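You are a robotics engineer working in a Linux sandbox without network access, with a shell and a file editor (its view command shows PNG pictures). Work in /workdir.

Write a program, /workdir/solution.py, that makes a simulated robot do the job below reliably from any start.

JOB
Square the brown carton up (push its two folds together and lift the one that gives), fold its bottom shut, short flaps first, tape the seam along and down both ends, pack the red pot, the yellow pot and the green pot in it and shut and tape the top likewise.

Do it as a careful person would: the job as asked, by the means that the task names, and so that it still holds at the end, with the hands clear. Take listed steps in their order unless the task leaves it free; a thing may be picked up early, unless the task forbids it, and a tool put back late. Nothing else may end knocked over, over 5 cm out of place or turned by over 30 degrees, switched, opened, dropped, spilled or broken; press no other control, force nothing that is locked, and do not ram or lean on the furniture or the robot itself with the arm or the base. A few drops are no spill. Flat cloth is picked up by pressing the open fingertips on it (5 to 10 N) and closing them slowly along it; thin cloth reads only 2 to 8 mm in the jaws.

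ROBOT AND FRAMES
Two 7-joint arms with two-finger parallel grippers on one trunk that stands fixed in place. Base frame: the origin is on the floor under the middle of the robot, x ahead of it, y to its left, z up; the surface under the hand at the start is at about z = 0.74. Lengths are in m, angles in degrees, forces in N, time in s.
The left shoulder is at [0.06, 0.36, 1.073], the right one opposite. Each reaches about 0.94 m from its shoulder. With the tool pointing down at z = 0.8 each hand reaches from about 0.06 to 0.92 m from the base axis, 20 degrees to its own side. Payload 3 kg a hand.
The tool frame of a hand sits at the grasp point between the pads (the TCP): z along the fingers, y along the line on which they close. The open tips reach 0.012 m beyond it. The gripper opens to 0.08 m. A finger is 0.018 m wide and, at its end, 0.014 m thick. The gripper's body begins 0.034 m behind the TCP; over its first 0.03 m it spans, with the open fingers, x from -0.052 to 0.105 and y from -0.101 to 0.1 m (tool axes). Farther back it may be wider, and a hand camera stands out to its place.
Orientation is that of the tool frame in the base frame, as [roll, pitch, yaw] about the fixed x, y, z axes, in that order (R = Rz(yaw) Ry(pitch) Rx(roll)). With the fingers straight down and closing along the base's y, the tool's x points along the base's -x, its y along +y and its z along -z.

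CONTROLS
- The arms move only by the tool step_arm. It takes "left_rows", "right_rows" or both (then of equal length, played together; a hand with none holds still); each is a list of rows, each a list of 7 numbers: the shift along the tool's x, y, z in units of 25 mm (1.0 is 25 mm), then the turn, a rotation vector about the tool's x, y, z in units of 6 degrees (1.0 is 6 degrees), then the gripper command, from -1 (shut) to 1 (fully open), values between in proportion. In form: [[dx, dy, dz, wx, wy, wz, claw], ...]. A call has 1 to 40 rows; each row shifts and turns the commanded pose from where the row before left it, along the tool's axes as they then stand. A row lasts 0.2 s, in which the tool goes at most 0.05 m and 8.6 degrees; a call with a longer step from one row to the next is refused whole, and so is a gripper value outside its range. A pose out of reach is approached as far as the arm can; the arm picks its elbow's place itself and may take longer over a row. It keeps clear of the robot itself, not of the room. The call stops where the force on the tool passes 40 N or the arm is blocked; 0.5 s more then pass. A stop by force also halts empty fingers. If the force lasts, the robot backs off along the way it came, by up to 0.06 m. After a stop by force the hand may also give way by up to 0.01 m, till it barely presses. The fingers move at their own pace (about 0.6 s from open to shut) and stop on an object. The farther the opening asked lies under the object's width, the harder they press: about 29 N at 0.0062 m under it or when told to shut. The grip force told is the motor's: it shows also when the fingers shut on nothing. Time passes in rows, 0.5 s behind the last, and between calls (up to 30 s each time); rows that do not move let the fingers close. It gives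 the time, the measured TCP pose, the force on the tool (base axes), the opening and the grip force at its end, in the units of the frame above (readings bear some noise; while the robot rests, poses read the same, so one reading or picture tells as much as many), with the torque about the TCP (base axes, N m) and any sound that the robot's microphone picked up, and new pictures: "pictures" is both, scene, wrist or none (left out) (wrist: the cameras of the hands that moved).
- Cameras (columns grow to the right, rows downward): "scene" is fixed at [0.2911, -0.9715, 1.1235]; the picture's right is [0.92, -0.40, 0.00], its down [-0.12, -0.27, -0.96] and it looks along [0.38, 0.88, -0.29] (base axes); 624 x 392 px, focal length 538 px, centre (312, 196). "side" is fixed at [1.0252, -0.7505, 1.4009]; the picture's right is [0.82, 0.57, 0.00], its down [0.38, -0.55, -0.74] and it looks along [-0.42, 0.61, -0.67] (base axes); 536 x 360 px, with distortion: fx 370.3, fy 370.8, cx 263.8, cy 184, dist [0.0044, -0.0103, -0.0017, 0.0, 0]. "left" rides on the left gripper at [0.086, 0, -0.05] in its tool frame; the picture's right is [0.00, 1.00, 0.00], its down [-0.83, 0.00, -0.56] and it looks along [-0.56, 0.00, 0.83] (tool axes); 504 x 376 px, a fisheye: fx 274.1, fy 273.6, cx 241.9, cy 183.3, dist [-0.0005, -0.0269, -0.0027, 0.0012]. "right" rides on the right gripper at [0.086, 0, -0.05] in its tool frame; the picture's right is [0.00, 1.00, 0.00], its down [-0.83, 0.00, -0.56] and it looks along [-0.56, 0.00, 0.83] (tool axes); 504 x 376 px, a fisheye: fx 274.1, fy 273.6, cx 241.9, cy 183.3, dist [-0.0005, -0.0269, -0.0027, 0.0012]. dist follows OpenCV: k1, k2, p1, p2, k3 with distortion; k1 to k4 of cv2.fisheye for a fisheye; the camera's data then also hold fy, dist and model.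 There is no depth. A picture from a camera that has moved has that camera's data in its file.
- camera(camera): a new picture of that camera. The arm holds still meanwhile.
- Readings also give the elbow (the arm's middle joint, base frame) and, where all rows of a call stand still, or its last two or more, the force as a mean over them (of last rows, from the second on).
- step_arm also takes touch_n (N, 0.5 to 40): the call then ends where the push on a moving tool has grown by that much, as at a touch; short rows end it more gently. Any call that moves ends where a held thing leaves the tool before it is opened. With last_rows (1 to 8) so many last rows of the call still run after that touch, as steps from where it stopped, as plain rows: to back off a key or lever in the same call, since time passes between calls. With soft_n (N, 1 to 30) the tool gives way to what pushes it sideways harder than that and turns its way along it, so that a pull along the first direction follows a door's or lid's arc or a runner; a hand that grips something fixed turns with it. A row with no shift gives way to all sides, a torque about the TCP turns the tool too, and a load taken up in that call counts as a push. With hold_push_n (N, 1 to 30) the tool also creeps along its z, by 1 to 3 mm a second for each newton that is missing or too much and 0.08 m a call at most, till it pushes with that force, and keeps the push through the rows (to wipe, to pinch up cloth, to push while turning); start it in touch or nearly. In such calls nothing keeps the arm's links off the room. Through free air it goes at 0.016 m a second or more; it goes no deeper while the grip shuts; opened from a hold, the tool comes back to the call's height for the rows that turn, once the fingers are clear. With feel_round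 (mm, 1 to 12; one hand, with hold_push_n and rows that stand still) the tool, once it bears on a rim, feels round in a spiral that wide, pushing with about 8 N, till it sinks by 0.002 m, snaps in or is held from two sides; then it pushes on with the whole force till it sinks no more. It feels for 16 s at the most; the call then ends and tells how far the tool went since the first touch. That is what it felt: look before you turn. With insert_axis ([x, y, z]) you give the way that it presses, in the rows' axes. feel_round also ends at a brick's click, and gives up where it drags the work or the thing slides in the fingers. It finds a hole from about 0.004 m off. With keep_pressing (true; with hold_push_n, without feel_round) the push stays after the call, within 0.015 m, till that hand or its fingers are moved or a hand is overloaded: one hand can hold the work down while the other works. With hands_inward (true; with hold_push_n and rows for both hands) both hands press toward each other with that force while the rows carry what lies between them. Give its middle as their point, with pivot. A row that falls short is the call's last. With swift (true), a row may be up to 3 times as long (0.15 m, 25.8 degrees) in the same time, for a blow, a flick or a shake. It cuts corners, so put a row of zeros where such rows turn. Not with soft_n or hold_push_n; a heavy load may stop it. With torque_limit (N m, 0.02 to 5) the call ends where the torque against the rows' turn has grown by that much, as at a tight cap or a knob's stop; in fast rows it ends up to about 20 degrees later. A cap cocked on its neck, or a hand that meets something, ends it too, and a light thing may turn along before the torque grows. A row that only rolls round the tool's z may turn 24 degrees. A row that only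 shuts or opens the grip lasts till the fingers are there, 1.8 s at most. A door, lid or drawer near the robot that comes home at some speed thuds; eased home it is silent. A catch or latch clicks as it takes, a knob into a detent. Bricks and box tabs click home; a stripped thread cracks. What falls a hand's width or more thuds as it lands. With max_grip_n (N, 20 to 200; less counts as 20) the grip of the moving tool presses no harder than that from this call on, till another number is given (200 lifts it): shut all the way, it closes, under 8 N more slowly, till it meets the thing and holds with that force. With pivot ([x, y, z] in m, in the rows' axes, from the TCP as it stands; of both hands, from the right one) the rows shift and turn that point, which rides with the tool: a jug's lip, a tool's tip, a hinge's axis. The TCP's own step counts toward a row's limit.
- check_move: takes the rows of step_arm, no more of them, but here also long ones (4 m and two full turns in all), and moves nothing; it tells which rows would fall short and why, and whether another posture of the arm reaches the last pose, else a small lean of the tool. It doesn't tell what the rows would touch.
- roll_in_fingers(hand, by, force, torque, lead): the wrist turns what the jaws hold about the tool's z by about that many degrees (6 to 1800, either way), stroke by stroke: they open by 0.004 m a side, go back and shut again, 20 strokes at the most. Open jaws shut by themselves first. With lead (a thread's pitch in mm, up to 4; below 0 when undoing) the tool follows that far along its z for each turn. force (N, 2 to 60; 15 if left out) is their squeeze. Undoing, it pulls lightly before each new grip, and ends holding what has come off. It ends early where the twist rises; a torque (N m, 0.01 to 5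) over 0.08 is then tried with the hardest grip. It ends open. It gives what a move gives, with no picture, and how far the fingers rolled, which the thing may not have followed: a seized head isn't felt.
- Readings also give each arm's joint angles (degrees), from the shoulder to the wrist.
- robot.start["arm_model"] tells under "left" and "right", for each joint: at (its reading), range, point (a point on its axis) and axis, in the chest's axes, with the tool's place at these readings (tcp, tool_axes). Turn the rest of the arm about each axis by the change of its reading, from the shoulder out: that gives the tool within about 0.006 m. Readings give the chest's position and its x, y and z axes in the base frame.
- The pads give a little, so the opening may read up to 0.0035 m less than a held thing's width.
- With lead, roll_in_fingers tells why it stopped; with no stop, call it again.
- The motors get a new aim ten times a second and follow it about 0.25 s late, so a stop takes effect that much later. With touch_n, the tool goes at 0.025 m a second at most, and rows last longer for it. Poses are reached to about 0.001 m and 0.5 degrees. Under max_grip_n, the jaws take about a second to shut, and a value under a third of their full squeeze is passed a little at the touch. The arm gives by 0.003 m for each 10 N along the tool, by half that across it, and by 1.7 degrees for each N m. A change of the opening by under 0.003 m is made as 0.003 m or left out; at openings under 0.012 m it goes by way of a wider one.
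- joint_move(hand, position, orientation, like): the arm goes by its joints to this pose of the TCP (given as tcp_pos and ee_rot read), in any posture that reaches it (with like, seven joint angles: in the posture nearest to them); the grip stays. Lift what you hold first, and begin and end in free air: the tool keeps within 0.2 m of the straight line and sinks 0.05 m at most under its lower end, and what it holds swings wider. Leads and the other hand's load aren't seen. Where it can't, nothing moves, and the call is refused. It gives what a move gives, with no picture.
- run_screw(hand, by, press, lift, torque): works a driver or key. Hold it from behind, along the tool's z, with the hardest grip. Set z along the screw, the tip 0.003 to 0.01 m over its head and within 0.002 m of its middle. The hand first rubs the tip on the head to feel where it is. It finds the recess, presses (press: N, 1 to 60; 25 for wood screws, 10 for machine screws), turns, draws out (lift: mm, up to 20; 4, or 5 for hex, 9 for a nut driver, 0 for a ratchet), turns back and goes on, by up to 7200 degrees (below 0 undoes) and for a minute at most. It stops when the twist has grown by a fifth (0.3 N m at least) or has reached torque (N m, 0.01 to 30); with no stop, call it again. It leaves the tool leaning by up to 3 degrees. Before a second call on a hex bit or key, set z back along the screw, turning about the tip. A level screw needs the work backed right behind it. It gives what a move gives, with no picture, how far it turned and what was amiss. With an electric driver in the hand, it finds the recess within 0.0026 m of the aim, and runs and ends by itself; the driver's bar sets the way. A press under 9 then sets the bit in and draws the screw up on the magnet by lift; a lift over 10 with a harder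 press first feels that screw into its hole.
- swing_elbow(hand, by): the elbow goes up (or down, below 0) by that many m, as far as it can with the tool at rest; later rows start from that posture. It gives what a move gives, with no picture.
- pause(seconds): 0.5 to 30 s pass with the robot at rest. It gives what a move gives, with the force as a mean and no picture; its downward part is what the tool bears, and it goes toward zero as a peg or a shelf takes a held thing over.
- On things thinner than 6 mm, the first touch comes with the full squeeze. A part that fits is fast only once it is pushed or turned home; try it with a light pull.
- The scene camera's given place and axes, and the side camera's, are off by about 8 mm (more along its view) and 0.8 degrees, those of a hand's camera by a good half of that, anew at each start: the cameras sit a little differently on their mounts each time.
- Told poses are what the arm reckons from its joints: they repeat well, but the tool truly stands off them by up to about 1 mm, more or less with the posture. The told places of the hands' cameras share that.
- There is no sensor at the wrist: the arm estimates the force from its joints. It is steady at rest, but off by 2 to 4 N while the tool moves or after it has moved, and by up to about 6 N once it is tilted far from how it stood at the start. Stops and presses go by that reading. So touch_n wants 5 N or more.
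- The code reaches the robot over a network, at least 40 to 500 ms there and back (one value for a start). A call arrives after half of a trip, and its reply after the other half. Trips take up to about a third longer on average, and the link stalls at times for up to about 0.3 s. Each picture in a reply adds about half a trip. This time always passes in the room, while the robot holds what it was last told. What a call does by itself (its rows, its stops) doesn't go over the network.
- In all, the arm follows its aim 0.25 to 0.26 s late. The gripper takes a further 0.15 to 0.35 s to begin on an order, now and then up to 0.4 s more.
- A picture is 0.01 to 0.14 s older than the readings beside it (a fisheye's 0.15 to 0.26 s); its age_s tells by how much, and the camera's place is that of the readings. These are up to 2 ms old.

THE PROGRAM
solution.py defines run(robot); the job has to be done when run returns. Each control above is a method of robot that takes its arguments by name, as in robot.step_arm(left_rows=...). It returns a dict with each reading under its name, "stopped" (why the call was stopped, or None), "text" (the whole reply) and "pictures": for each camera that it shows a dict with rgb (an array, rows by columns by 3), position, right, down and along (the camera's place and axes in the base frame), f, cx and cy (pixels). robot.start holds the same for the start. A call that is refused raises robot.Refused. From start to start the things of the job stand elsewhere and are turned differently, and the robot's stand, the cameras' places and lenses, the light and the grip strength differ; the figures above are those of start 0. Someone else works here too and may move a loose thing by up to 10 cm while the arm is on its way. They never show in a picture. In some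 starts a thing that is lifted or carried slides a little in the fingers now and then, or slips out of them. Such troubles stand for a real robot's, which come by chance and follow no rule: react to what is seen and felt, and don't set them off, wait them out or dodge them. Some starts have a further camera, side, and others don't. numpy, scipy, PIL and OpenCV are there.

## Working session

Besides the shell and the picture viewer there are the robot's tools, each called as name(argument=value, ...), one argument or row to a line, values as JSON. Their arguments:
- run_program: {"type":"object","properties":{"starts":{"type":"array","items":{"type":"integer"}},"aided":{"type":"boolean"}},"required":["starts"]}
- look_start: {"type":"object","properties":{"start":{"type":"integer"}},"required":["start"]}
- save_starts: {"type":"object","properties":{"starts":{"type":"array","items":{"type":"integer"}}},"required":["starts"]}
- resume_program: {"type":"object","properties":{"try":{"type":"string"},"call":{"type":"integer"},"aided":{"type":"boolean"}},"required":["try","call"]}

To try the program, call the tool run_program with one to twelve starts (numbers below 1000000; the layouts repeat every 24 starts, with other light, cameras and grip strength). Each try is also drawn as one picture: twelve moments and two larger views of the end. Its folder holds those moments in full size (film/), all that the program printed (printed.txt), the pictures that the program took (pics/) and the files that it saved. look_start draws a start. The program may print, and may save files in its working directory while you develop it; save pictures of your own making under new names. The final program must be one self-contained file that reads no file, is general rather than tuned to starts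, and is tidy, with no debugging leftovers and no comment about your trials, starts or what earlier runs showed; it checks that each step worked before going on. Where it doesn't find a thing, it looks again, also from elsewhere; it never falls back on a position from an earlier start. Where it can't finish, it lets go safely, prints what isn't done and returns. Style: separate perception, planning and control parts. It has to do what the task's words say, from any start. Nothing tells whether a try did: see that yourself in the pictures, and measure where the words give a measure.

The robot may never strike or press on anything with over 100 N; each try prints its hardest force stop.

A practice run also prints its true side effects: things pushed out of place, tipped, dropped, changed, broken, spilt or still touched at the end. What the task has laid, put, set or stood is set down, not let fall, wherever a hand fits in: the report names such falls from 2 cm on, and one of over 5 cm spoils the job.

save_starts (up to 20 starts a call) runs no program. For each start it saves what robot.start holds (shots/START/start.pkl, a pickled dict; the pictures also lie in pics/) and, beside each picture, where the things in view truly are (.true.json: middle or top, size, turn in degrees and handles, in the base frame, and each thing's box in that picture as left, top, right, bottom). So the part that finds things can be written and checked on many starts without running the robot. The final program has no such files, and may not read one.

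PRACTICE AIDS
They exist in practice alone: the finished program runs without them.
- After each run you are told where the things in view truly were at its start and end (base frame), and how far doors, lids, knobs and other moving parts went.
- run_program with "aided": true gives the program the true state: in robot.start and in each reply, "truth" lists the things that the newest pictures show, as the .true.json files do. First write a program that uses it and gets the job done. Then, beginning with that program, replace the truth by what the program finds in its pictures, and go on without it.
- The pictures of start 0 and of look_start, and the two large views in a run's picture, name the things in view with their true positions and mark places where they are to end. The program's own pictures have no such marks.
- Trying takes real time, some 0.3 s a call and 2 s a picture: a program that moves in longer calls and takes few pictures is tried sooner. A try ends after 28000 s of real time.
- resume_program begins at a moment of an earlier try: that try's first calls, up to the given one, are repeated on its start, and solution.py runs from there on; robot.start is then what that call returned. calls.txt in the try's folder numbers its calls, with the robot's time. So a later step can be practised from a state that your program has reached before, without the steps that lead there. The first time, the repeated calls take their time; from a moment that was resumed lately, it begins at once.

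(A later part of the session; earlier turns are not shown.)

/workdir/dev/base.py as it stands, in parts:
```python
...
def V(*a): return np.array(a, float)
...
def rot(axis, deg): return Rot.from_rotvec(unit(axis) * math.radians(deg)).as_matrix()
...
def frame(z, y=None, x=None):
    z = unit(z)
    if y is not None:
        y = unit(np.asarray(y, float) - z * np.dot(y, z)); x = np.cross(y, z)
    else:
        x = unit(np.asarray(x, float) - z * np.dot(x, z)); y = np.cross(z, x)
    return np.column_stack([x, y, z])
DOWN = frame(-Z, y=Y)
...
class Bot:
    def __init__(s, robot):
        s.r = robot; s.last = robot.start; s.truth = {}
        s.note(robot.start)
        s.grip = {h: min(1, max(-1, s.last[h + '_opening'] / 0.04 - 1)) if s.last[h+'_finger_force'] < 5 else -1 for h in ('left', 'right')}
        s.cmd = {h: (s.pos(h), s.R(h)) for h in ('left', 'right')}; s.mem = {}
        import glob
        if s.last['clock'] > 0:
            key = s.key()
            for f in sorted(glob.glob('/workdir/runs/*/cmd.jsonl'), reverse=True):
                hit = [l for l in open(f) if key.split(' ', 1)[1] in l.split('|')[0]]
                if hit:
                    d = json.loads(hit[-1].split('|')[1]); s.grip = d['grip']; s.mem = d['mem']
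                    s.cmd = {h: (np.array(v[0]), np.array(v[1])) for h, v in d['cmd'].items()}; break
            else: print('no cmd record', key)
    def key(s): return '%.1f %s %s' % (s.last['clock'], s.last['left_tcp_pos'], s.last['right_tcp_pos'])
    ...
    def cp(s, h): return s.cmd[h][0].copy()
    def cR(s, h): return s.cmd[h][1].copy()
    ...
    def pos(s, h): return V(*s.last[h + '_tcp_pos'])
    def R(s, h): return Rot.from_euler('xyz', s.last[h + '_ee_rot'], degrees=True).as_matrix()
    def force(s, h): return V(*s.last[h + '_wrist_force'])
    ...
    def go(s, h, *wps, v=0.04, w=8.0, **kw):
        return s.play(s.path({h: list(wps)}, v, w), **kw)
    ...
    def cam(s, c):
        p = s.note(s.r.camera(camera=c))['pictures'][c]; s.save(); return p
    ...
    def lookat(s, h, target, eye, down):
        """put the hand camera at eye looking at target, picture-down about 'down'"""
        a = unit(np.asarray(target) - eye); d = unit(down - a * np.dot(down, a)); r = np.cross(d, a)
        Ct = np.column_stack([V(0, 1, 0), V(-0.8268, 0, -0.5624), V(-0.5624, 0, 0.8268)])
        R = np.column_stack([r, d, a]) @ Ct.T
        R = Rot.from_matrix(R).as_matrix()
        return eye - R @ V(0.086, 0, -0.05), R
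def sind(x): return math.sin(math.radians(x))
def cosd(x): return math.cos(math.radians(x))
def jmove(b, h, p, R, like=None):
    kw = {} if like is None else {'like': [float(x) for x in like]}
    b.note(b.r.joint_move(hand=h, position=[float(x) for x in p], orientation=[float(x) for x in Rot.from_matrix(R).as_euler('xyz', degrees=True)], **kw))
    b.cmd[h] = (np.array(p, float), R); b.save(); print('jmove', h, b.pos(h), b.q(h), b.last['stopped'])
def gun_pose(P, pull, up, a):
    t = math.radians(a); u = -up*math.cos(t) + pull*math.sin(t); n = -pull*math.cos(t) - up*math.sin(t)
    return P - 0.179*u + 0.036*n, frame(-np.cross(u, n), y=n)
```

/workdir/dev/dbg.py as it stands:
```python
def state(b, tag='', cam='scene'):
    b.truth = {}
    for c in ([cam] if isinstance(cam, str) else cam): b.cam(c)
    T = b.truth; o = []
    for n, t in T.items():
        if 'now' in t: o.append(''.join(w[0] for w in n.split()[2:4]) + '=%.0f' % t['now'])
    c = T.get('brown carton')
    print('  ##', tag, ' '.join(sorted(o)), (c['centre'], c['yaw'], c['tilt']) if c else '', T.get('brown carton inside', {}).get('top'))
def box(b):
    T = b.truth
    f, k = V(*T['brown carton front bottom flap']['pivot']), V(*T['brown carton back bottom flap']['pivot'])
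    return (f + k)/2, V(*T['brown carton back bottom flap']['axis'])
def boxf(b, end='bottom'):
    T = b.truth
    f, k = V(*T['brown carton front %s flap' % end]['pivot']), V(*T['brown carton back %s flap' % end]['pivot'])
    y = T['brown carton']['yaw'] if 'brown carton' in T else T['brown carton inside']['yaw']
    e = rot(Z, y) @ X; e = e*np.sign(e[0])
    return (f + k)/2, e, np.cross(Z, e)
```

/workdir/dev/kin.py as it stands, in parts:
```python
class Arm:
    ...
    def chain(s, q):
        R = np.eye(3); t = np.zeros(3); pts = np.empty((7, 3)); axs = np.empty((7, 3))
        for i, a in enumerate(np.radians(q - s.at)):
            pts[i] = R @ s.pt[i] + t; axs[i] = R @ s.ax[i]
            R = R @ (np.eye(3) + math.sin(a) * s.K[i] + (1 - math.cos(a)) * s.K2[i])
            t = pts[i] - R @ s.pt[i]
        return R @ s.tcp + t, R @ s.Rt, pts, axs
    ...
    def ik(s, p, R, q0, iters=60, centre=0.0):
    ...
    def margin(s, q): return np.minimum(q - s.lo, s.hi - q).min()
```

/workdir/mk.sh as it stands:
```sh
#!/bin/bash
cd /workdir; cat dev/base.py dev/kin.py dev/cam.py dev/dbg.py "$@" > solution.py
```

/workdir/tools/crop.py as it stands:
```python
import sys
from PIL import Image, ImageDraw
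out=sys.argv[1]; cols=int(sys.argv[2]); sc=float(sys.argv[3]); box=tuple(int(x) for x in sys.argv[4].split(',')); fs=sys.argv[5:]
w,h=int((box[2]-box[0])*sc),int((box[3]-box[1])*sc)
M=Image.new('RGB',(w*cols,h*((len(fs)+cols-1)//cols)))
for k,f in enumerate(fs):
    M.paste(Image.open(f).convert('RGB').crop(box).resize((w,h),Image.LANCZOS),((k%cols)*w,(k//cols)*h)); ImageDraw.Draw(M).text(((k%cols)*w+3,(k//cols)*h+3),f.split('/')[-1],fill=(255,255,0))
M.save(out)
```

View /workdir/v/a.png

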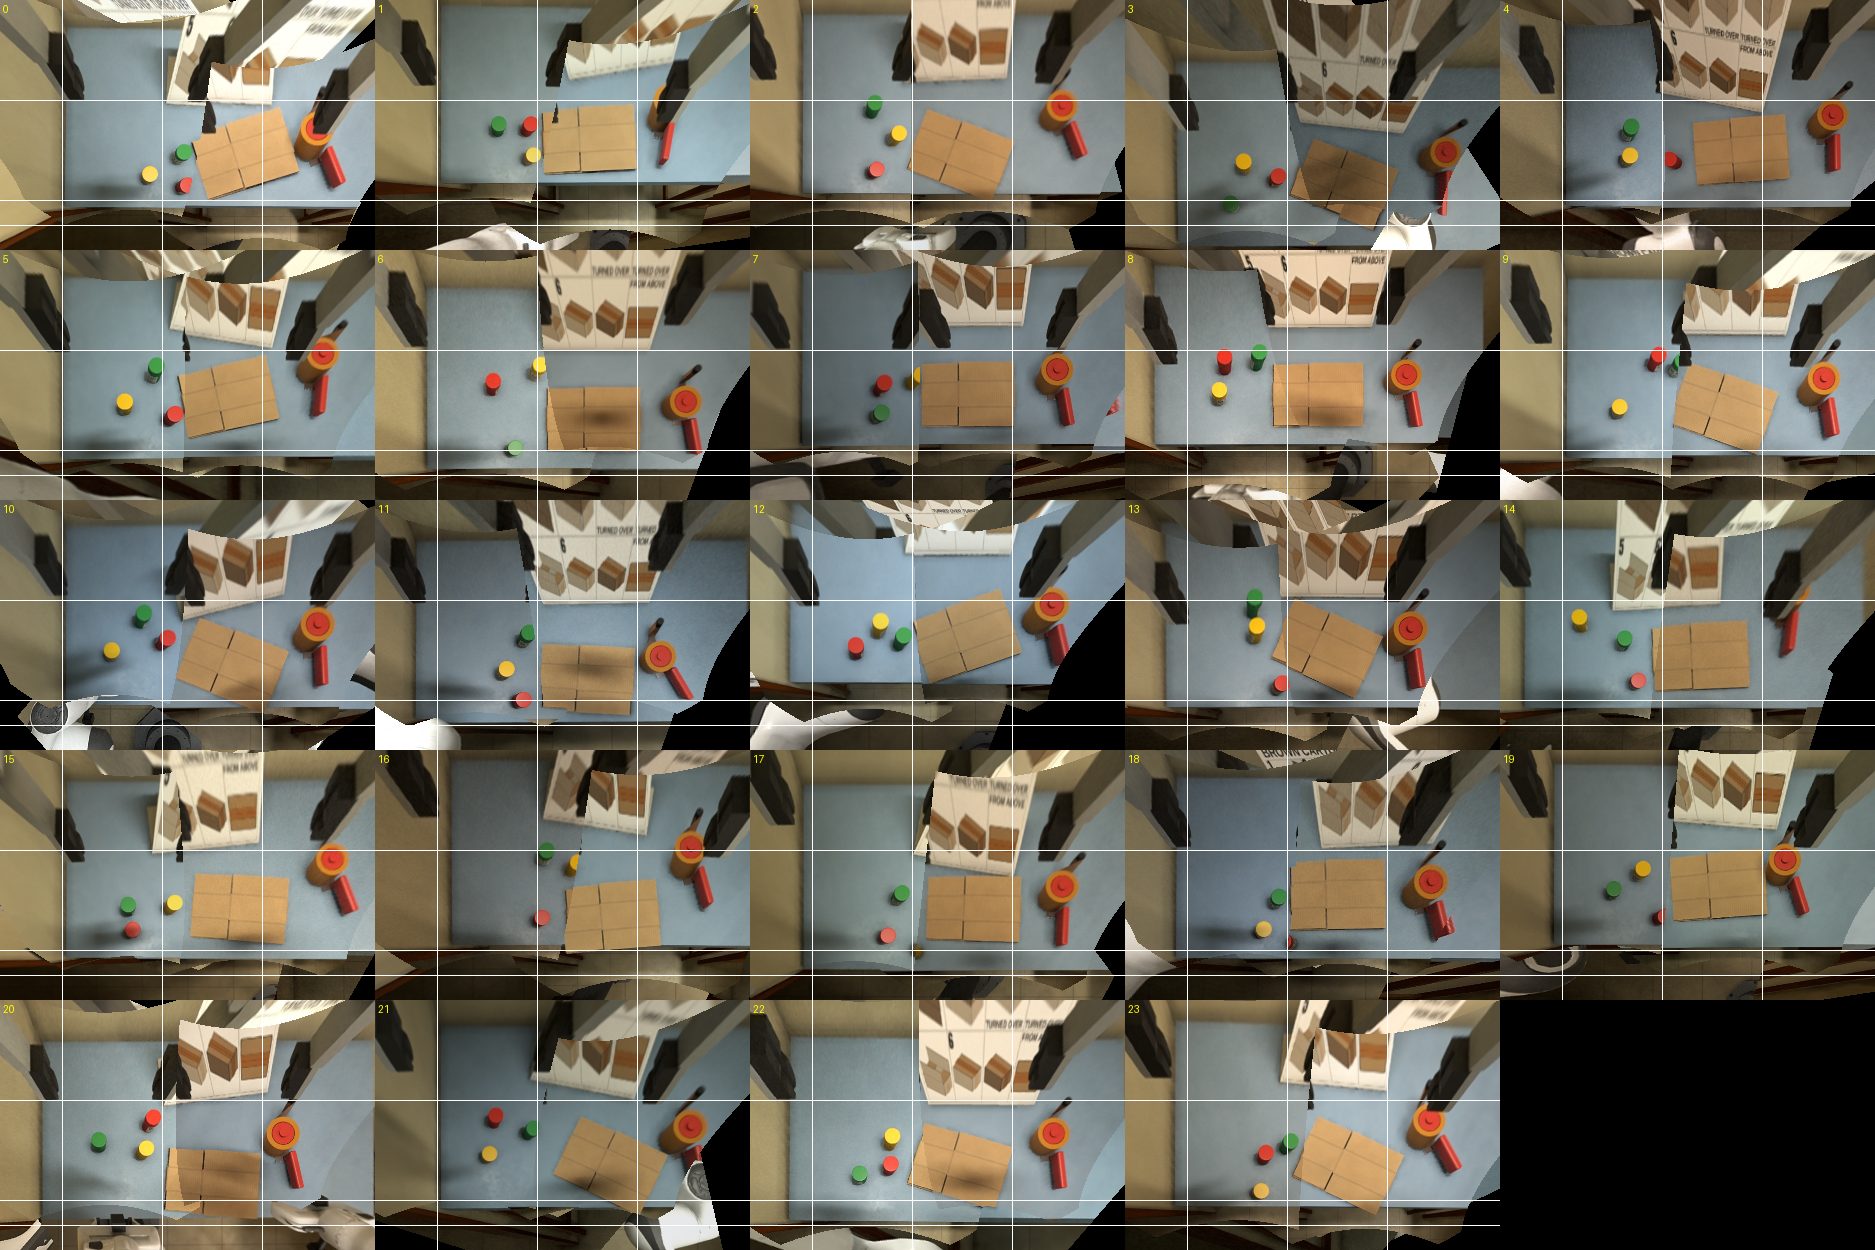

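```bash
cd /workdir
cat >> dev/kin.py <<'E'

def postures(A, p, R, q0):
    out = []
    for seed in [q0] + [V(q0[0], 20, 0, 110, a, 60, c) for a in (-90, 0, 90) for c in (-130, 40)]:
        q, e = A.ik(p, R, seed, centre=0.0 if seed is q0 else 0.3)
        if e > 1e-3 or any(np.abs(q - o).max() < 15 for o in out): continue
        out.append(q)
        for sg in (1, -1):
            c = q; d = None
            for _ in range(25):
                pp, RR, pts, axs = A.chain(c)
                n = np.linalg.svd(np.vstack([np.cross(axs, pp - pts).T, axs.T]))[2][-1]
                d = n*sg if d is None else n*np.sign(n @ d)
                c, e = A.ik(p, R, c + 12*d, iters=8)
                if e > 1e-3 or A.margin(c) < 2: break
                out.append(c)
    return out
def post_gap(A, q, edge, wall):
    pts = A.chain(q)[2][[1, 2, 3, 4, 6]]
    P = np.vstack([np.linspace(a, c, 6) for a, c in zip(pts[:-1], pts[1:])])
    return np.hypot(np.maximum(edge - 0.06 - P[:, 0], 0), np.maximum(wall - 0.02 - P[:, 1], 0)).min() - 0.075
def best_posture(A, poses, q0, edge=0.43, wall=0.45):
    best = None
    for q in postures(A, *poses[0][:2], q0):
        c = q; sc = 1; prev = poses[0]
        for ps in poses:
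            rv = Rot.from_matrix(prev[1].T @ ps[1]).as_rotvec()
            n = max(1, int(max(np.linalg.norm(ps[0] - prev[0])/0.06, np.linalg.norm(rv)/0.3)))
            for k in range(1, n + 1):
                c, e = A.ik(prev[0] + (ps[0] - prev[0])*k/n, prev[1] @ Rot.from_rotvec(rv*k/n).as_matrix(), c, iters=10)
                sc = min(sc, A.margin(c)/25, post_gap(A, c, edge, wall)/0.08, (c[5] - 5)/15, 1 - e/0.002)
            prev = ps
        sc -= 0.002*np.linalg.norm(q - q0)
        if best is None or sc > best[0]: best = (sc, q, c)
    return best
def enter(b, h, poses):
    A = Arm(b.r.start, h); t = time.time()
    sc, q, c = best_posture(A, poses, b.q(h)); print('posture', h, round(sc, 2), q.round(0), c.round(0), '%.1f s' % (time.time() - t))
    jmove(b, h, *poses[0][:2], like=q)
E
cat > dev/e18.py <<'E'
def run(robot):
    b = Bot(robot); b.grip['right'] = -1; b.quiet = True
    def rep(tag, c='scene'):
        dr = Rot.from_matrix(b.cR('right').T @ b.R('right')).as_rotvec(degrees=True)
        snd = [(k, b.last.pop(k)) for k in list(b.last) if 'sound' in k or 'hear' in k]
        state(b, '%s F %s %s open %s err %s %s %s' % (tag, b.force('left'), b.force('right'), b.last['right_opening'], ((b.pos('right') - b.cp('right'))*1000).round(1), dr.round(1), snd), c)
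    M = V(0.6285, -0.1295, 0.9185); E_ = rot(Z, -22.7) @ X; L_ = np.cross(Z, E_)
    def gp(e, h, a): return gun_pose(M + e*E_ + h*Z, -E_, Z, a)
    W = 0.1135 + 0.012
    b.go('left', (b.cp('left') + 0.04*Z, None), (b.cp('left') + 0.08*Z + 0.15*L_, None), v=0.03)
    RL = frame(-Z*cosd(35) - L_*sind(35), x=L_)
    hold = M + 0.058*L_ + 0.02*E_ + 0.009*sind(35)*Z - 0.012*RL[:,2]
    enter(b, 'left', [(hold + 0.1*Z + 0.08*L_, RL), (hold, RL)])
    b.go('right', gp(0.0, 0.008, -10), gp(-0.05, 0.008, -15), gp(-0.1, 0.009, -25), v=0.01, hold=1)
    b.go('left', (hold + 0.015*Z, RL, 0.08), v=0.03)
    b.go('left', (hold - 0.006*Z, RL), v=0.005, hold=1)
    rep('left on'); print(b.q('left'), b.q('right'))
    b.go('right', gp(-0.102, 0.016, -30), gp(-0.102, 0.016, -60), v=0.005, w=4, hold=1)
    b.go('right', gp(-0.118, 0.015, -60), gp(-0.126, 0.006, -60), gp(-W + 0.004, -0.004, -60), v=0.003, hold=1)
    rep('corner')
    b.go('right', gp(-W + 0.006, -0.01, -60), gp(-W + 0.006, -0.055, -60), v=0.004, hold=1)
    rep('down'); print(b.q('left'), b.q('right'))
    for a in (-50, -40, -30, -20):
        b.go('right', gp(-W + 0.006 - max(0, 0.025*cosd(a) + 0.011*sind(a) - 0.012), -0.055, a), v=0.004, w=2, hold=1); rep(a)
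    b.go('right', gp(-W - 0.04, -0.055, -20), v=0.004, hold=1); rep('away')
E
./mk.sh dev/e18.py
```

```text
(no output)
```

resume_program(
  try="031_start6",
  call=106,
  aided=true,
)

```text
start 6: the program ran to its end; ended at 232 s after 21 calls; force stops 1, the hardest at 41 N; side effects: mail carton front bottom is still touched; mail gun is still touched; picture: runs/033_start6/film.png
truly, at the start (base frame, m): brown carton middle [0.62, -0.145, 0.742], turned -90.0 degrees; red pot middle [0.74, 0.18, 0.76], turned 10.0 degrees; brown carton inside top [0.575, -0.145, 0.818], turned -90.0 degrees; yellow pot middle [0.798, 0.011, 0.76], turned -132.0 degrees; green pot middle [0.5, 0.101, 0.76], turned 128.0 degrees; brown carton back wall middle [0.62, -0.295, 0.751], turned to 178.0 degrees (shut 90.0, open 0.0); brown carton back top flap middle [0.709, -0.295, 0.751], turned to 0.0 degrees (shut 90.0, open 0.0); brown carton right wall middle [0.62, -0.33, 0.744], turned to 2.0 degrees (shut 90.0, open 0.0); brown carton back bottom flap middle [0.531, -0.295, 0.751], turned to 0.0 degrees (shut 90.0, open 0.0); brown carton right top flap middle [0.705, -0.33, 0.744], turned to -0.0 degrees (shut 90.0, open 0.0); brown carton right bottom flap middle [0.535, -0.33, 0.744], turned to -0.0 degrees (shut 90.0, open 0.0); brown carton left wall middle [0.62, -0.11, 0.748], turned to 2.0 degrees (shut 90.0, open 0.0); brown carton front top flap middle [0.709, -0.145, 0.742], turned to 0.0 degrees (shut 90.0, open 0.0); brown carton front bottom flap middle [0.531, -0.145, 0.742], turned to 0.0 degrees (shut 90.0, open 0.0); brown carton left top flap middle [0.705, -0.11, 0.748], turned to 0.0 degrees (shut 90.0, open 0.0); brown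 carton left bottom flap middle [0.535, -0.11, 0.748], turned to 0.0 degrees (shut 90.0, open 0.0)
truly, at the end (base frame, m): brown carton middle [0.703, -0.058, 0.866], turned 168.0 degrees; red pot middle [0.74, 0.18, 0.76], turned 10.0 degrees; brown carton inside top [0.687, -0.133, 0.911], turned 168.0 degrees; green pot middle [0.5, 0.3, 0.76], turned 128.0 degrees; brown carton front bottom flap middle [0.695, -0.095, 0.917], turned to 90.8 degrees (shut 90.0, open 0.0); red tape gun middle [0.476, -0.066, 1.014], turned -27.0 degrees; brown carton right bottom flap middle [0.615, -0.117, 0.908], turned to 98.0 degrees (shut 90.0, open 0.0); brown carton back bottom flap middle [0.68, -0.171, 0.917], turned to 90.6 degrees (shut 90.0, open 0.0); brown carton left bottom flap middle [0.759, -0.149, 0.909], turned to 96.2 degrees (shut 90.0, open 0.0); brown carton right wall middle [0.578, -0.109, 0.866], turned to 90.4 degrees (shut 90.0, open 0.0); brown carton back wall middle [0.671, -0.208, 0.867], turned to 89.6 degrees (shut 90.0, open 0.0); brown carton left wall middle [0.797, -0.157, 0.866], turned to 90.4 degrees (shut 90.0, open 0.0); brown carton right top flap middle [0.578, -0.109, 0.782], turned to -0.0 degrees (shut 90.0, open 0.0); brown carton back top flap middle [0.671, -0.209, 0.778], turned to -0.3 degrees (shut 90.0, open 0.0); brown carton left top flap middle [0.797, -0.157, 0.782], turned to 0.0 degrees (shut 90.0, open 0.0); leaflet middle [0.994, -0.23, 0.873], turned -90.0 degrees
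truly, parts that move: brown carton back wall turns from 90 (shut) to 0 (open) degrees: 178 at the start, 89.6 to 178 on the way, 89.6 at the end; brown carton back top flap turns from 90 (shut) to 0 (open) degrees: 0 at the start, -0.3 to 1.3 on the way, -0.3 at the end; brown carton right wall turns from 90 (shut) to 0 (open) degrees: 2 at the start, 2 to 90.4 on the way, 90.4 at the end; brown carton back bottom flap turns from 90 (shut) to 0 (open) degrees: 0 at the start, 0 to 90.9 on the way, 90.6 at the end; brown carton right top flap turns from 90 (shut) to 0 (open) degrees: -0 at the start, -0 to -0 on the way, -0 at the end; brown carton right bottom flap turns from 90 (shut) to 0 (open) degrees: -0 at the start, -0 to 99.3 on the way, 98 at the end; brown carton left wall turns from 90 (shut) to 0 (open) degrees: 2 at the start, 2 to 90.4 on the way, 90.4 at the end; brown carton front top flap turns from 90 (shut) to 0 (open) degrees: 0 at the start, 0 to 0 on the way, 0 at the end
no cmd record 188.0 [0.5559, -0.0989, 0.9297] [0.6799, -0.1502, 1.116]
posture left 0.72 [  13.   39.   12.   73.   29.   72. -100.] [  19.   45.   14.   77.   30.   59. -100.] 0.2 s
jmove left [ 0.7029 -0.0035  1.0336] [ 12.4  38.6  13.1  72.9  28.4  71.6 -99.6] None
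  ## left on F [-3.4  1.3 10.3] [ 1.3  0.7 11.7] open 0.0224 err [-1.1  0.2  1.7] [ 0.  -0.1 -0.7] [('heard', 'rip, rip, rip, rip')] bb=91 bt=1 bw=90 fb=91 lb=100 lt=0 lw=90 rb=99 rt=-0 rw=90 ([0.658, -0.058, 0.866], 157.0, 90) [0.628, -0.129, 0.911]
[ 17.8  45.2  15.2  77.4  28.7  58.2 -99.7] [ 27.2 -13.8  -6.7 149.9 123.5  60.5   8.5]
  ## corner F [-0.6 -0.1  9.9] [-3.6  3.  -0.5] open 0.022 err [-4.6 -0.1 -2. ] [0.5 0.  1.6] [('heard', 'rip')] bb=91 bt=1 bw=90 fb=91 lb=98 lt=0 lw=90 rb=99 rt=-0 rw=90 ([0.659, -0.058, 0.866], 157.0, 90) [0.629, -0.129, 0.911]
  ## down F [ 2.3 -0.9  7.8] [-9.5  4.2 11.1] open 0.026 err [-6.5  1.7  3.1] [-0.2  0.6 -2.1] [] bb=91 bt=0 bw=90 fb=91 lb=98 lt=0 lw=90 rb=99 rt=-0 rw=90 ([0.68, -0.059, 0.866], 162.0, 90) [0.656, -0.132, 0.911]
[ 17.8  45.4  15.2  77.   28.6  58.3 -99.5] [ 29.4  -5.8   3.3 163.6 143.   72.7 -48.7]
  ## -50 F [1.4 0.1 8.2] [-9.3  3.5 11.9] open 0.0268 err [-5.8  2.4  3.7] [-0.1  0.4 -2. ] [] bb=91 bt=0 bw=90 fb=91 lb=97 lt=0 lw=90 rb=99 rt=-0 rw=90 ([0.689, -0.06, 0.866], 165.0, 90) [0.669, -0.133, 0.911]
  ## -40 F [ 2.  -0.9  8.1] [-13.1   5.   18.6] open 0.028 err [-6.1  2.8  5. ] [-0.1  0.5 -2.6] [] bb=91 bt=0 bw=90 fb=91 lb=97 lt=0 lw=90 rb=99 rt=-0 rw=90 ([0.699, -0.059, 0.866], 167.0, 90) [0.681, -0.134, 0.911]
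   STOP: stopped in row 9 (right hand): the force on the tool passed its limit at 41 N (the readings are [('right', array([ 0.4526, -0.0549,  1.0462]), array([ 25.9,  -9.9,  -1.6, 156.5, 131.9,  67.1, -11.7]))]
  ## -30 F [-2.3 -0.7  2.6] [ 0.5  2.1 -3.2] open 0.022 err [0. 0. 0.] [0. 0. 0.] [] bb=91 bt=-0 bw=90 fb=91 lb=97 lt=0 lw=90 rb=98 rt=-0 rw=90 ([0.703, -0.058, 0.866], 168.0, 90) [0.687, -0.133, 0.911]
  ## -20 F [-3.2 -0.7  4.1] [ 1.1  1.9 -4.5] open 0.022 err [-0.6 -0.3 -0.4] [ 0.1 -0.2  0.7] [] bb=91 bt=-0 bw=90 fb=91 lb=96 lt=0 lw=90 rb=98 rt=-0 rw=90 ([0.703, -0.058, 0.866], 168.0, 90) [0.687, -0.133, 0.911]
  ## away F [-2.9 -0.6  4.1] [ 1.1  1.5 -3.6] open 0.022 err [-0.5 -0.   0.3] [ 0.1 -0.2  0.7] [('heard', 'snap')] bb=91 bt=-0 bw=90 fb=91 lb=96 lt=0 lw=90 rb=98 rt=-0 rw=90 ([0.703, -0.058, 0.866], 168.0, 90) [0.687, -0.133, 0.911]
```

```bash
cd /workdir; head -4 runs/033_start6/printed.txt | cut -c1-200; python3 tools/crop.py v/a.png 4 2.2 180,70,380,270 $(ls runs/033_start6/pics/*scene.png | tail -8)
```

```text
no cmd record 188.0 [0.5559, -0.0989, 0.9297] [0.6799, -0.1502, 1.116]
posture left 0.72 [  13.   39.   12.   73.   29.   72. -100.] [  19.   45.   14.   77.   30.   59. -100.] 0.2 s
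jmove left [ 0.7029 -0.0035  1.0336] [ 12.4  38.6  13.1  72.9  28.4  71.6 -99.6] None
  ## left on F [-3.4  1.3 10.3] [ 1.3  0.7 11.7] open 0.0224 err [-1.1  0.2  1.7] [ 0.  -0.1 -0.7] [('heard', 'rip, rip, rip, rip')] bb=91 bt=1 bw=90 fb=91 lb=100 lt=0 lw=90 rb=99 rt=-0 rw=90 ([0.658,
```

View /workdir/v/a.png

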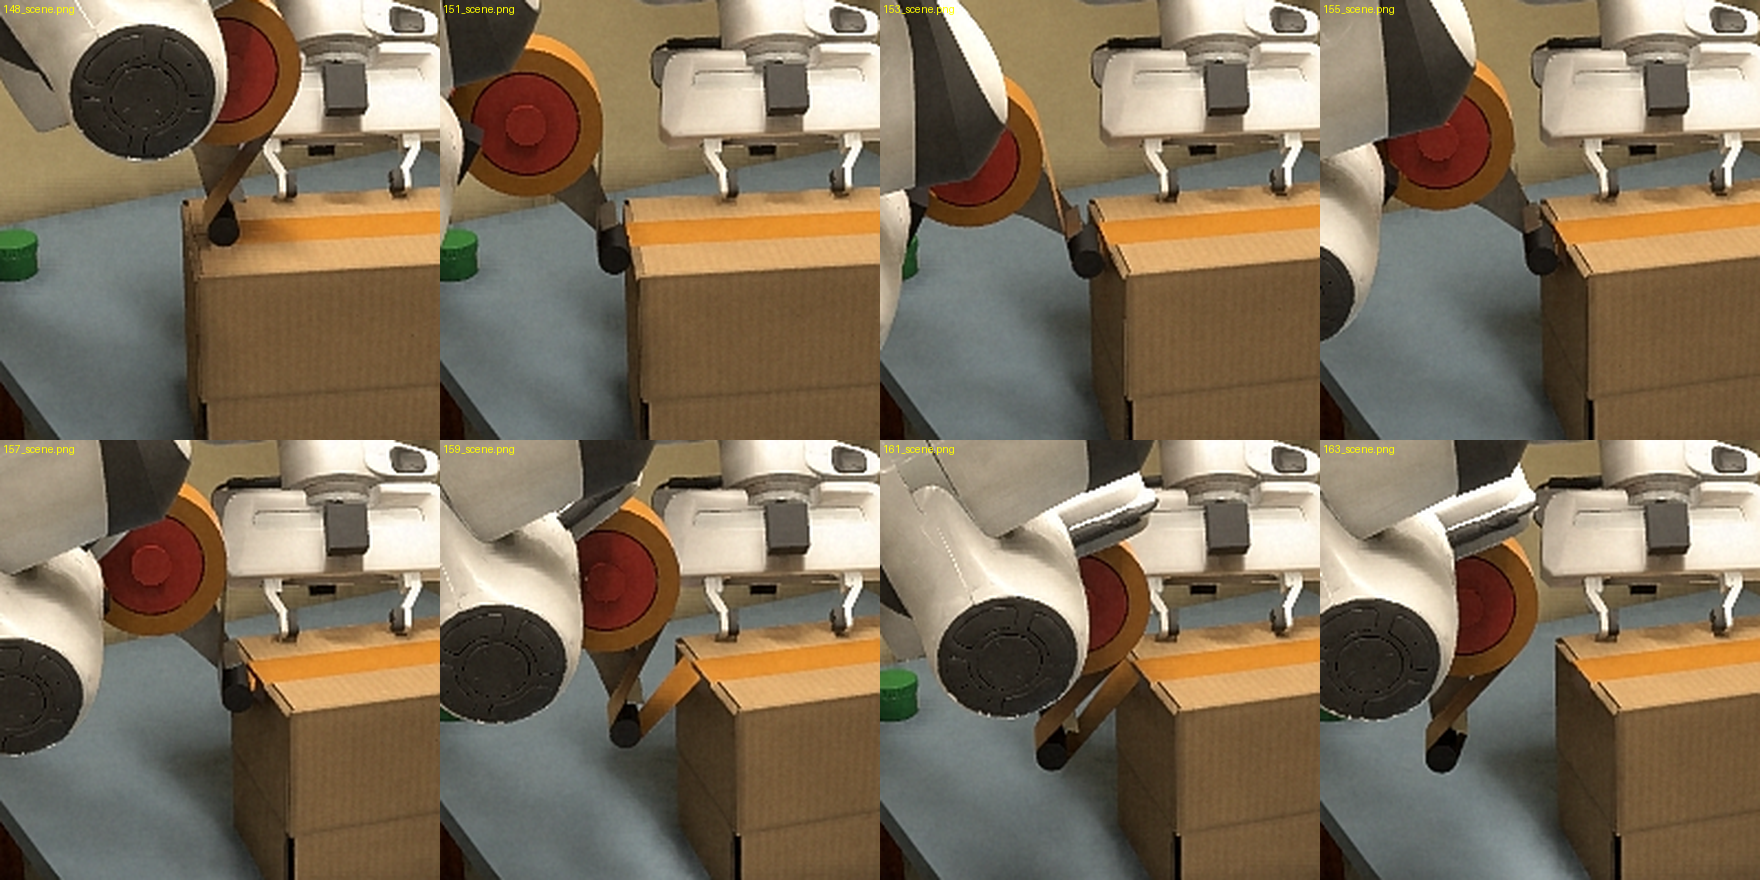

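```bash
cd /workdir
python3 - <<'E'
s=open('dev/base.py').read()
s=s.replace("hit = [l for l in open(f) if key.split(' ', 1)[1] in l.split('|')[0]]","num = lambda t: np.array([float(x) for x in t.replace('[', ' ').replace(']', ' ').replace(',', ' ').split()])\n                hit = [l for l in open(f) if (np.abs(num(l.split('|')[0]) - num(key)) < [1.2] + [0.001]*6).all()]")
s=s.replace("P - 0.179*u + 0.036*n","P - 0.182*u + 0.034*n")
open('dev/base.py','w').write(s)
E
cat > dev/e18.py <<'E'
def run(robot):
    b = Bot(robot); b.grip['right'] = -1; b.quiet = True
    def rep(tag, c='scene'):
        dr = Rot.from_matrix(b.cR('right').T @ b.R('right')).as_rotvec(degrees=True)
        snd = b.last.pop('heard', '')
        state(b, '%s F %s %s open %s err %s %s %s' % (tag, b.force('left'), b.force('right'), b.last['right_opening'], ((b.pos('right') - b.cp('right'))*1000).round(1), dr.round(1), snd), c)
    M = V(0.6285, -0.1295, 0.9185); E_ = rot(Z, -22.7) @ X; L_ = np.cross(Z, E_)
    def gp(e, h, a): return gun_pose(M + e*E_ + h*Z, -E_, Z, a)
    W = 0.1135 + 0.012
    b.go('left', (b.cp('left') + 0.04*Z, None), (b.cp('left') + 0.08*Z + 0.15*L_, None), v=0.03)
    RL = frame(-Z*cosd(35) - L_*sind(35), x=L_)
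    hold = M + 0.058*L_ + 0.02*E_ + 0.009*sind(35)*Z - 0.012*RL[:,2]
    enter(b, 'left', [(hold + 0.1*Z + 0.08*L_, RL), (hold, RL)])
    b.go('right', gp(0.0, 0.006, -10), gp(-0.05, 0.006, -10), gp(-0.103, 0.006, -15), v=0.015, hold=1)
    b.go('left', (hold + 0.015*Z, RL, 0.08), v=0.03)
    b.go('left', (hold - 0.01*Z, RL), v=0.005, hold=1)
    rep('left on')
    b.go('right', gp(-0.104, 0.015, -20), gp(-0.12, 0.015, -60), v=0.005, w=6)
    b.go('right', gp(-0.131, 0.008, -60), gp(-W - 0.006, -0.012, -60), v=0.005, hold=1)
    rep('corner')
    b.go('right', gp(-W + 0.005, -0.014, -60), v=0.004, hold=1)
    rep('pressed')
    b.go('right', gp(-W + 0.005, -0.058, -60), v=0.006, hold=1)
    rep('down'); print(b.q('left'), b.q('right'))
    for a in (-45, -35, -25, -15):
        b.go('right', gp(-W + 0.005 - max(0, 0.023*cosd(a) + 0.014*sind(a) - 0.012), -0.058, a), v=0.004, w=3, hold=1); rep(a)
    b.go('right', gp(-W - 0.04, -0.058, -20), v=0.006, hold=1); rep('away')
E
./mk.sh dev/e18.py
```

```text
(no output)
```

resume_program(
  try="031_start6",
  call=106,
  aided=true,
)

```text
start 6: the program ran to its end; ended at 232 s after 23 calls; force stops 0; side effects: mail carton front bottom is still touched; mail gun is still touched; picture: runs/034_start6/film.png
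truly, at the start (base frame, m): brown carton middle [0.62, -0.145, 0.742], turned -90.0 degrees; red pot middle [0.74, 0.18, 0.76], turned 10.0 degrees; brown carton inside top [0.575, -0.145, 0.818], turned -90.0 degrees; yellow pot middle [0.798, 0.011, 0.76], turned -132.0 degrees; green pot middle [0.5, 0.101, 0.76], turned 128.0 degrees; brown carton back wall middle [0.62, -0.295, 0.751], turned to 178.0 degrees (shut 90.0, open 0.0); brown carton back top flap middle [0.709, -0.295, 0.751], turned to 0.0 degrees (shut 90.0, open 0.0); brown carton right wall middle [0.62, -0.33, 0.744], turned to 2.0 degrees (shut 90.0, open 0.0); brown carton back bottom flap middle [0.531, -0.295, 0.751], turned to 0.0 degrees (shut 90.0, open 0.0); brown carton right top flap middle [0.705, -0.33, 0.744], turned to -0.0 degrees (shut 90.0, open 0.0); brown carton right bottom flap middle [0.535, -0.33, 0.744], turned to -0.0 degrees (shut 90.0, open 0.0); brown carton left wall middle [0.62, -0.11, 0.748], turned to 2.0 degrees (shut 90.0, open 0.0); brown carton front top flap middle [0.709, -0.145, 0.742], turned to 0.0 degrees (shut 90.0, open 0.0); brown carton front bottom flap middle [0.531, -0.145, 0.742], turned to 0.0 degrees (shut 90.0, open 0.0); brown carton left top flap middle [0.705, -0.11, 0.748], turned to 0.0 degrees (shut 90.0, open 0.0); brown carton left bottom flap middle [0.535, -0.11, 0.748], turned to 0.0 degrees (shut 90.0, open 0.0)
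truly, at the end (base frame, m): brown carton middle [0.661, -0.057, 0.866], turned 158.0 degrees; red pot middle [0.74, 0.18, 0.76], turned 10.0 degrees; brown carton inside top [0.632, -0.128, 0.911], turned 158.0 degrees; green pot middle [0.5, 0.3, 0.76], turned 128.0 degrees; brown carton front bottom flap middle [0.647, -0.093, 0.917], turned to 90.8 degrees (shut 90.0, open 0.0); red tape gun middle [0.476, -0.063, 1.01], turned -22.0 degrees; brown carton left bottom flap middle [0.701, -0.157, 0.909], turned to 96.5 degrees (shut 90.0, open 0.0); brown carton back bottom flap middle [0.619, -0.165, 0.917], turned to 90.6 degrees (shut 90.0, open 0.0); brown carton right bottom flap middle [0.564, -0.101, 0.908], turned to 98.4 degrees (shut 90.0, open 0.0); brown carton left wall middle [0.736, -0.171, 0.866], turned to 90.4 degrees (shut 90.0, open 0.0); brown carton back wall middle [0.604, -0.2, 0.866], turned to 89.6 degrees (shut 90.0, open 0.0); brown carton right wall middle [0.529, -0.087, 0.866], turned to 90.4 degrees (shut 90.0, open 0.0); brown carton left top flap middle [0.736, -0.171, 0.782], turned to 0.0 degrees (shut 90.0, open 0.0); brown carton back top flap middle [0.604, -0.2, 0.778], turned to 0.3 degrees (shut 90.0, open 0.0); brown carton right top flap middle [0.529, -0.087, 0.781], turned to -0.0 degrees (shut 90.0, open 0.0); leaflet middle [0.994, -0.23, 0.873], turned -90.0 degrees
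truly, parts that move: brown carton back wall turns from 90 (shut) to 0 (open) degrees: 178 at the start, 89.6 to 178 on the way, 89.6 at the end; brown carton back top flap turns from 90 (shut) to 0 (open) degrees: 0 at the start, -0.2 to 1.3 on the way, 0.3 at the end; brown carton right wall turns from 90 (shut) to 0 (open) degrees: 2 at the start, 2 to 90.4 on the way, 90.4 at the end; brown carton back bottom flap turns from 90 (shut) to 0 (open) degrees: 0 at the start, 0 to 90.9 on the way, 90.6 at the end; brown carton right top flap turns from 90 (shut) to 0 (open) degrees: -0 at the start, -0 to -0 on the way, -0 at the end; brown carton right bottom flap turns from 90 (shut) to 0 (open) degrees: -0 at the start, -0 to 99 on the way, 98.4 at the end; brown carton left wall turns from 90 (shut) to 0 (open) degrees: 2 at the start, 2 to 90.4 on the way, 90.4 at the end; brown carton front top flap turns from 90 (shut) to 0 (open) degrees: 0 at the start, 0 to 0 on the way, 0 at the end
posture left 0.72 [  13.   39.   12.   73.   29.   72. -100.] [  19.   45.   14.   77.   30.   59. -100.] 0.2 s
jmove left [ 0.7024 -0.0036  1.0338] [ 11.9  38.6  13.8  73.   28.1  71.5 -99.5] None
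  ## left on F [-4.8  1.1 17.8] [2.8 1.6 9.8] open 0.022 err [1.3 0.2 5.8] [-0.1  0.4 -1.2] rip, rip, rip bb=91 bt=1 bw=90 fb=91 lb=100 lt=0 lw=90 rb=99 rt=-0 rw=90 ([0.658, -0.058, 0.866], 157.0, 90) [0.628, -0.129, 0.911]
  ## corner F [-4.3  1.3 18.4] [ 0.5  2.  -4. ] open 0.022 err [ 0.3  0.1 -0.5] [ 0.   0.1 -0.1]  bb=91 bt=0 bw=90 fb=91 lb=99 lt=0 lw=90 rb=99 rt=-0 rw=90 ([0.658, -0.057, 0.866], 157.0, 90) [0.629, -0.128, 0.911]
  ## pressed F [ 1.6 -0.9 16.9] [-8.5  5.  -0.7] open 0.022 err [-2.1  2.   0.7] [0.3 0.6 1. ] rip bb=91 bt=0 bw=90 fb=91 lb=98 lt=0 lw=90 rb=99 rt=-0 rw=90 ([0.66, -0.057, 0.866], 158.0, 90) [0.631, -0.128, 0.911]
  ## down F [ 1.9 -1.7 16.6] [-6.3  4.4 -0.1] open 0.022 err [-2.2  1.7 -0.1] [0.2 0.6 0.9] rip bb=91 bt=0 bw=90 fb=91 lb=98 lt=0 lw=90 rb=99 rt=-0 rw=90 ([0.66, -0.057, 0.866], 158.0, 90) [0.631, -0.128, 0.911]
[  18.8   45.3   13.8   76.9   30.1   58.5 -100.1] [ 28.7  -4.3   4.1 163.2 143.1  73.2 -46.3]
  ## -45 F [ 1.3 -1.5 17.1] [-3.8  3.8 -4.7] open 0.022 err [-1.3  1.4 -1.6] [0.3 0.4 1. ]  bb=91 bt=0 bw=90 fb=91 lb=97 lt=0 lw=90 rb=99 rt=-0 rw=90 ([0.66, -0.058, 0.866], 158.0, 90) [0.631, -0.128, 0.911]
  ## -35 F [ 3.3 -1.8 16.3] [-11.3   5.4   2.5] open 0.022 err [-3.6  2.9  1.1] [0.3 0.4 1.2] snap bb=91 bt=0 bw=90 fb=91 lb=97 lt=0 lw=90 rb=99 rt=-0 rw=90 ([0.661, -0.057, 0.866], 158.0, 90) [0.631, -0.128, 0.911]
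  ## -25 F [ 4.9 -2.  15.6] [-15.    6.9  12. ] open 0.0228 err [-3.4  4.5  5.1] [0.4 0.7 1. ]  bb=91 bt=-0 bw=90 fb=91 lb=96 lt=0 lw=90 rb=98 rt=-0 rw=90 ([0.661, -0.057, 0.866], 158.0, 90) [0.632, -0.128, 0.911]
  ## -15 F [ 5.6 -2.2 15.2] [-13.6   7.1  20.8] open 0.0236 err [-3.2  4.5  8.9] [0.3 1.1 0.9]  bb=91 bt=-0 bw=90 fb=91 lb=96 lt=0 lw=90 rb=98 rt=-0 rw=90 ([0.661, -0.057, 0.866], 158.0, 90) [0.632, -0.128, 0.911]
  ## away F [ 2.7 -1.6 17. ] [ 1.1  1.4 -3.2] open 0.022 err [ 0.4  0.7 -0.6] [-0.2 -0.1  0.1]  bb=91 bt=0 bw=90 fb=91 lb=96 lt=0 lw=90 rb=98 rt=-0 rw=90 ([0.661, -0.057, 0.866], 158.0, 90) [0.632, -0.128, 0.911]
```

```bash
cd /workdir; head -4 runs/034_start6/printed.txt | cut -c1-200; python3 tools/crop.py v/a.png 4 2.2 180,70,380,270 $(ls runs/034_start6/pics/*scene.png | tail -8)
```

```text
posture left 0.72 [  13.   39.   12.   73.   29.   72. -100.] [  19.   45.   14.   77.   30.   59. -100.] 0.2 s
jmove left [ 0.7024 -0.0036  1.0338] [ 11.9  38.6  13.8  73.   28.1  71.5 -99.5] None
  ## left on F [-4.8  1.1 17.8] [2.8 1.6 9.8] open 0.022 err [1.3 0.2 5.8] [-0.1  0.4 -1.2] rip, rip, rip bb=91 bt=1 bw=90 fb=91 lb=100 lt=0 lw=90 rb=99 rt=-0 rw=90 ([0.658, -0.058, 0.866], 157.0, 90)
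  ## corner F [-4.3  1.3 18.4] [ 0.5  2.  -4. ] open 0.022 err [ 0.3  0.1 -0.5] [ 0.   0.1 -0.1]  bb=91 bt=0 bw=90 fb=91 lb=99 lt=0 lw=90 rb=99 rt=-0 rw=90 ([0.658, -0.057, 0.866], 157.0, 90) [0.629, 
```

View /workdir/v/a.png

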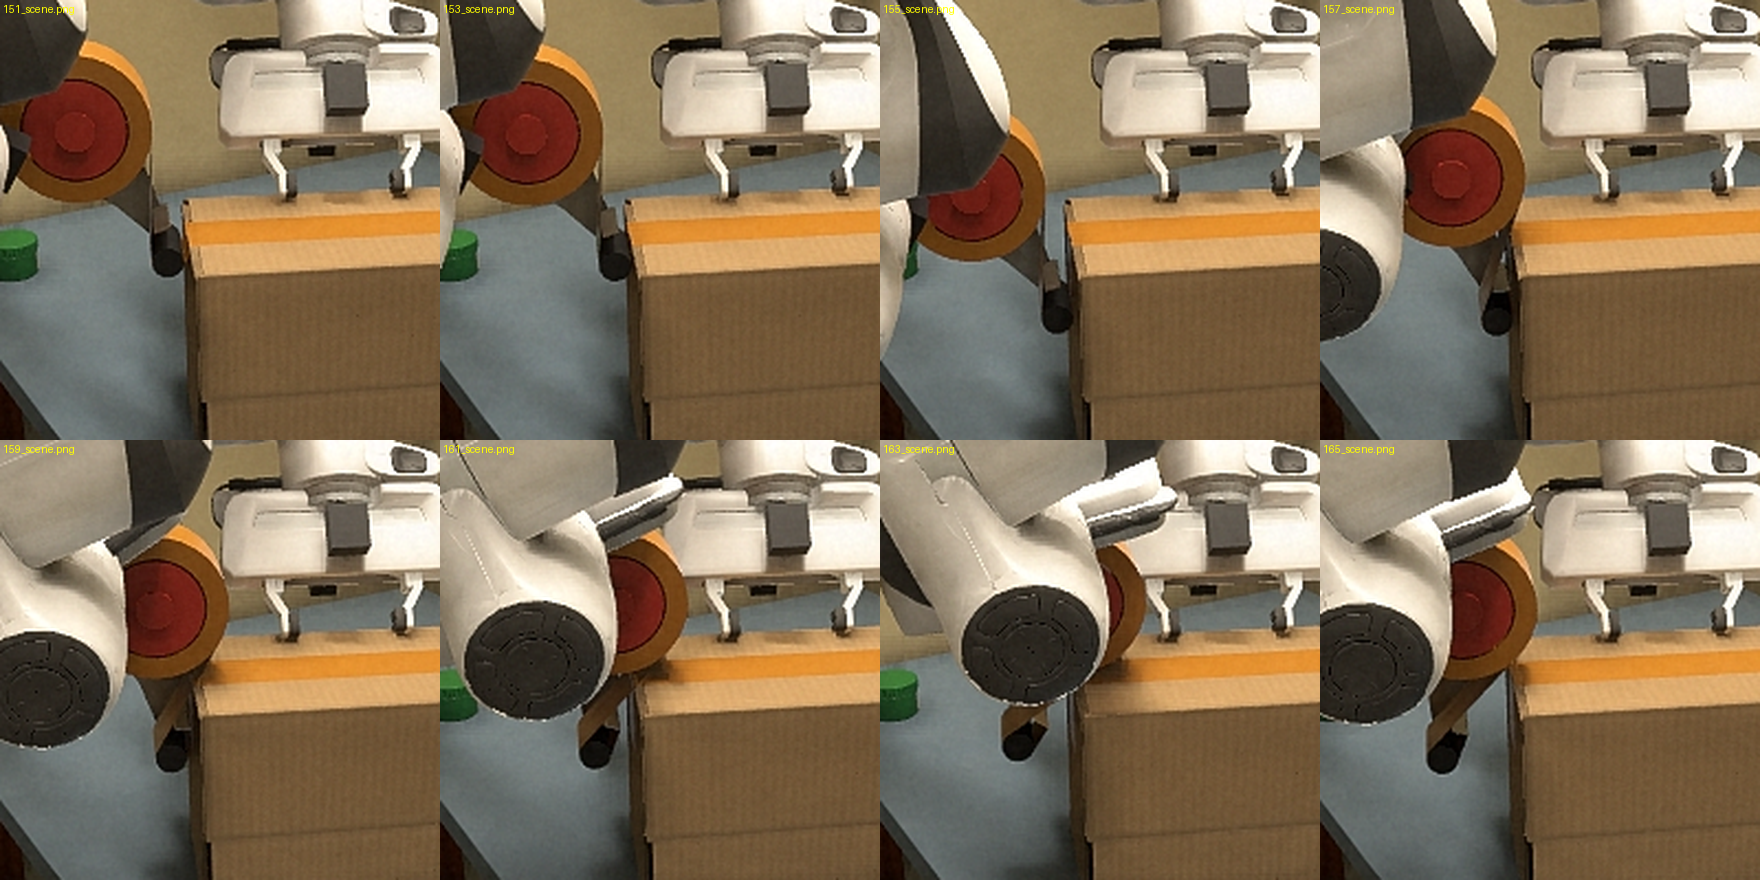

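```bash
cd /workdir
tail -1 runs/034_start6/calls.txt
cat > dev/e19.py <<'E'
def run(robot):
    b = Bot(robot); b.grip['right'] = -1
    M = V(0.632, -0.128, 0.9185); E_ = rot(Z, -22) @ X; L_ = np.cross(Z, E_)
    b.go('left', (b.cp('left') + 0.1*Z + 0.1*L_, None))
    u = rot(Z, 10) @ X; n = np.cross(Z, u); G = V(0.55, -0.589, 0.769) + 0.052*u; Rg = frame(-Z, y=n)
    b.go('right', (b.cp('right') + 0.08*Z - 0.03*E_, None), (b.cp('right') + 0.08*Z - 0.25*L_ + 0.15*E_, None), (G + 0.2*Z, Rg), (G + 0.03*Z, Rg), v=0.03, w=6)
    b.go('right', (G, Rg), v=0.008, hold=1); b.go('right', (None, None, 0.06), hold=3); b.go('right', (G + 0.25*Z, Rg))
    state(b, 'gun back', 'right'); print(b.truth['red tape gun'])
    p, R = b.lookat('right', M - 0.11*E_ - 0.02*Z, M - 0.22*E_ + 0.1*Z, Z + E_)
    b.go('right', (p + 0.05*Z, R), (p, R), hold=1); b.cam('right')
    p, R = b.lookat('right', M + 0.11*E_ - 0.02*Z, M + 0.19*E_ + 0.13*Z - 0.03*L_, Z + L_ - E_)
    b.go('right', (b.cp('right') + 0.08*Z, None), (p + 0.05*Z, R), (p, R), hold=1); b.cam('right')
    b.go('right', (V(0.6, -0.4, 1.1), DOWN))
    state(b, 'end', ['scene', 'side']); print(list(b.truth))
E
./mk.sh dev/e19.py
```

```text
129 232.1 s camera
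```

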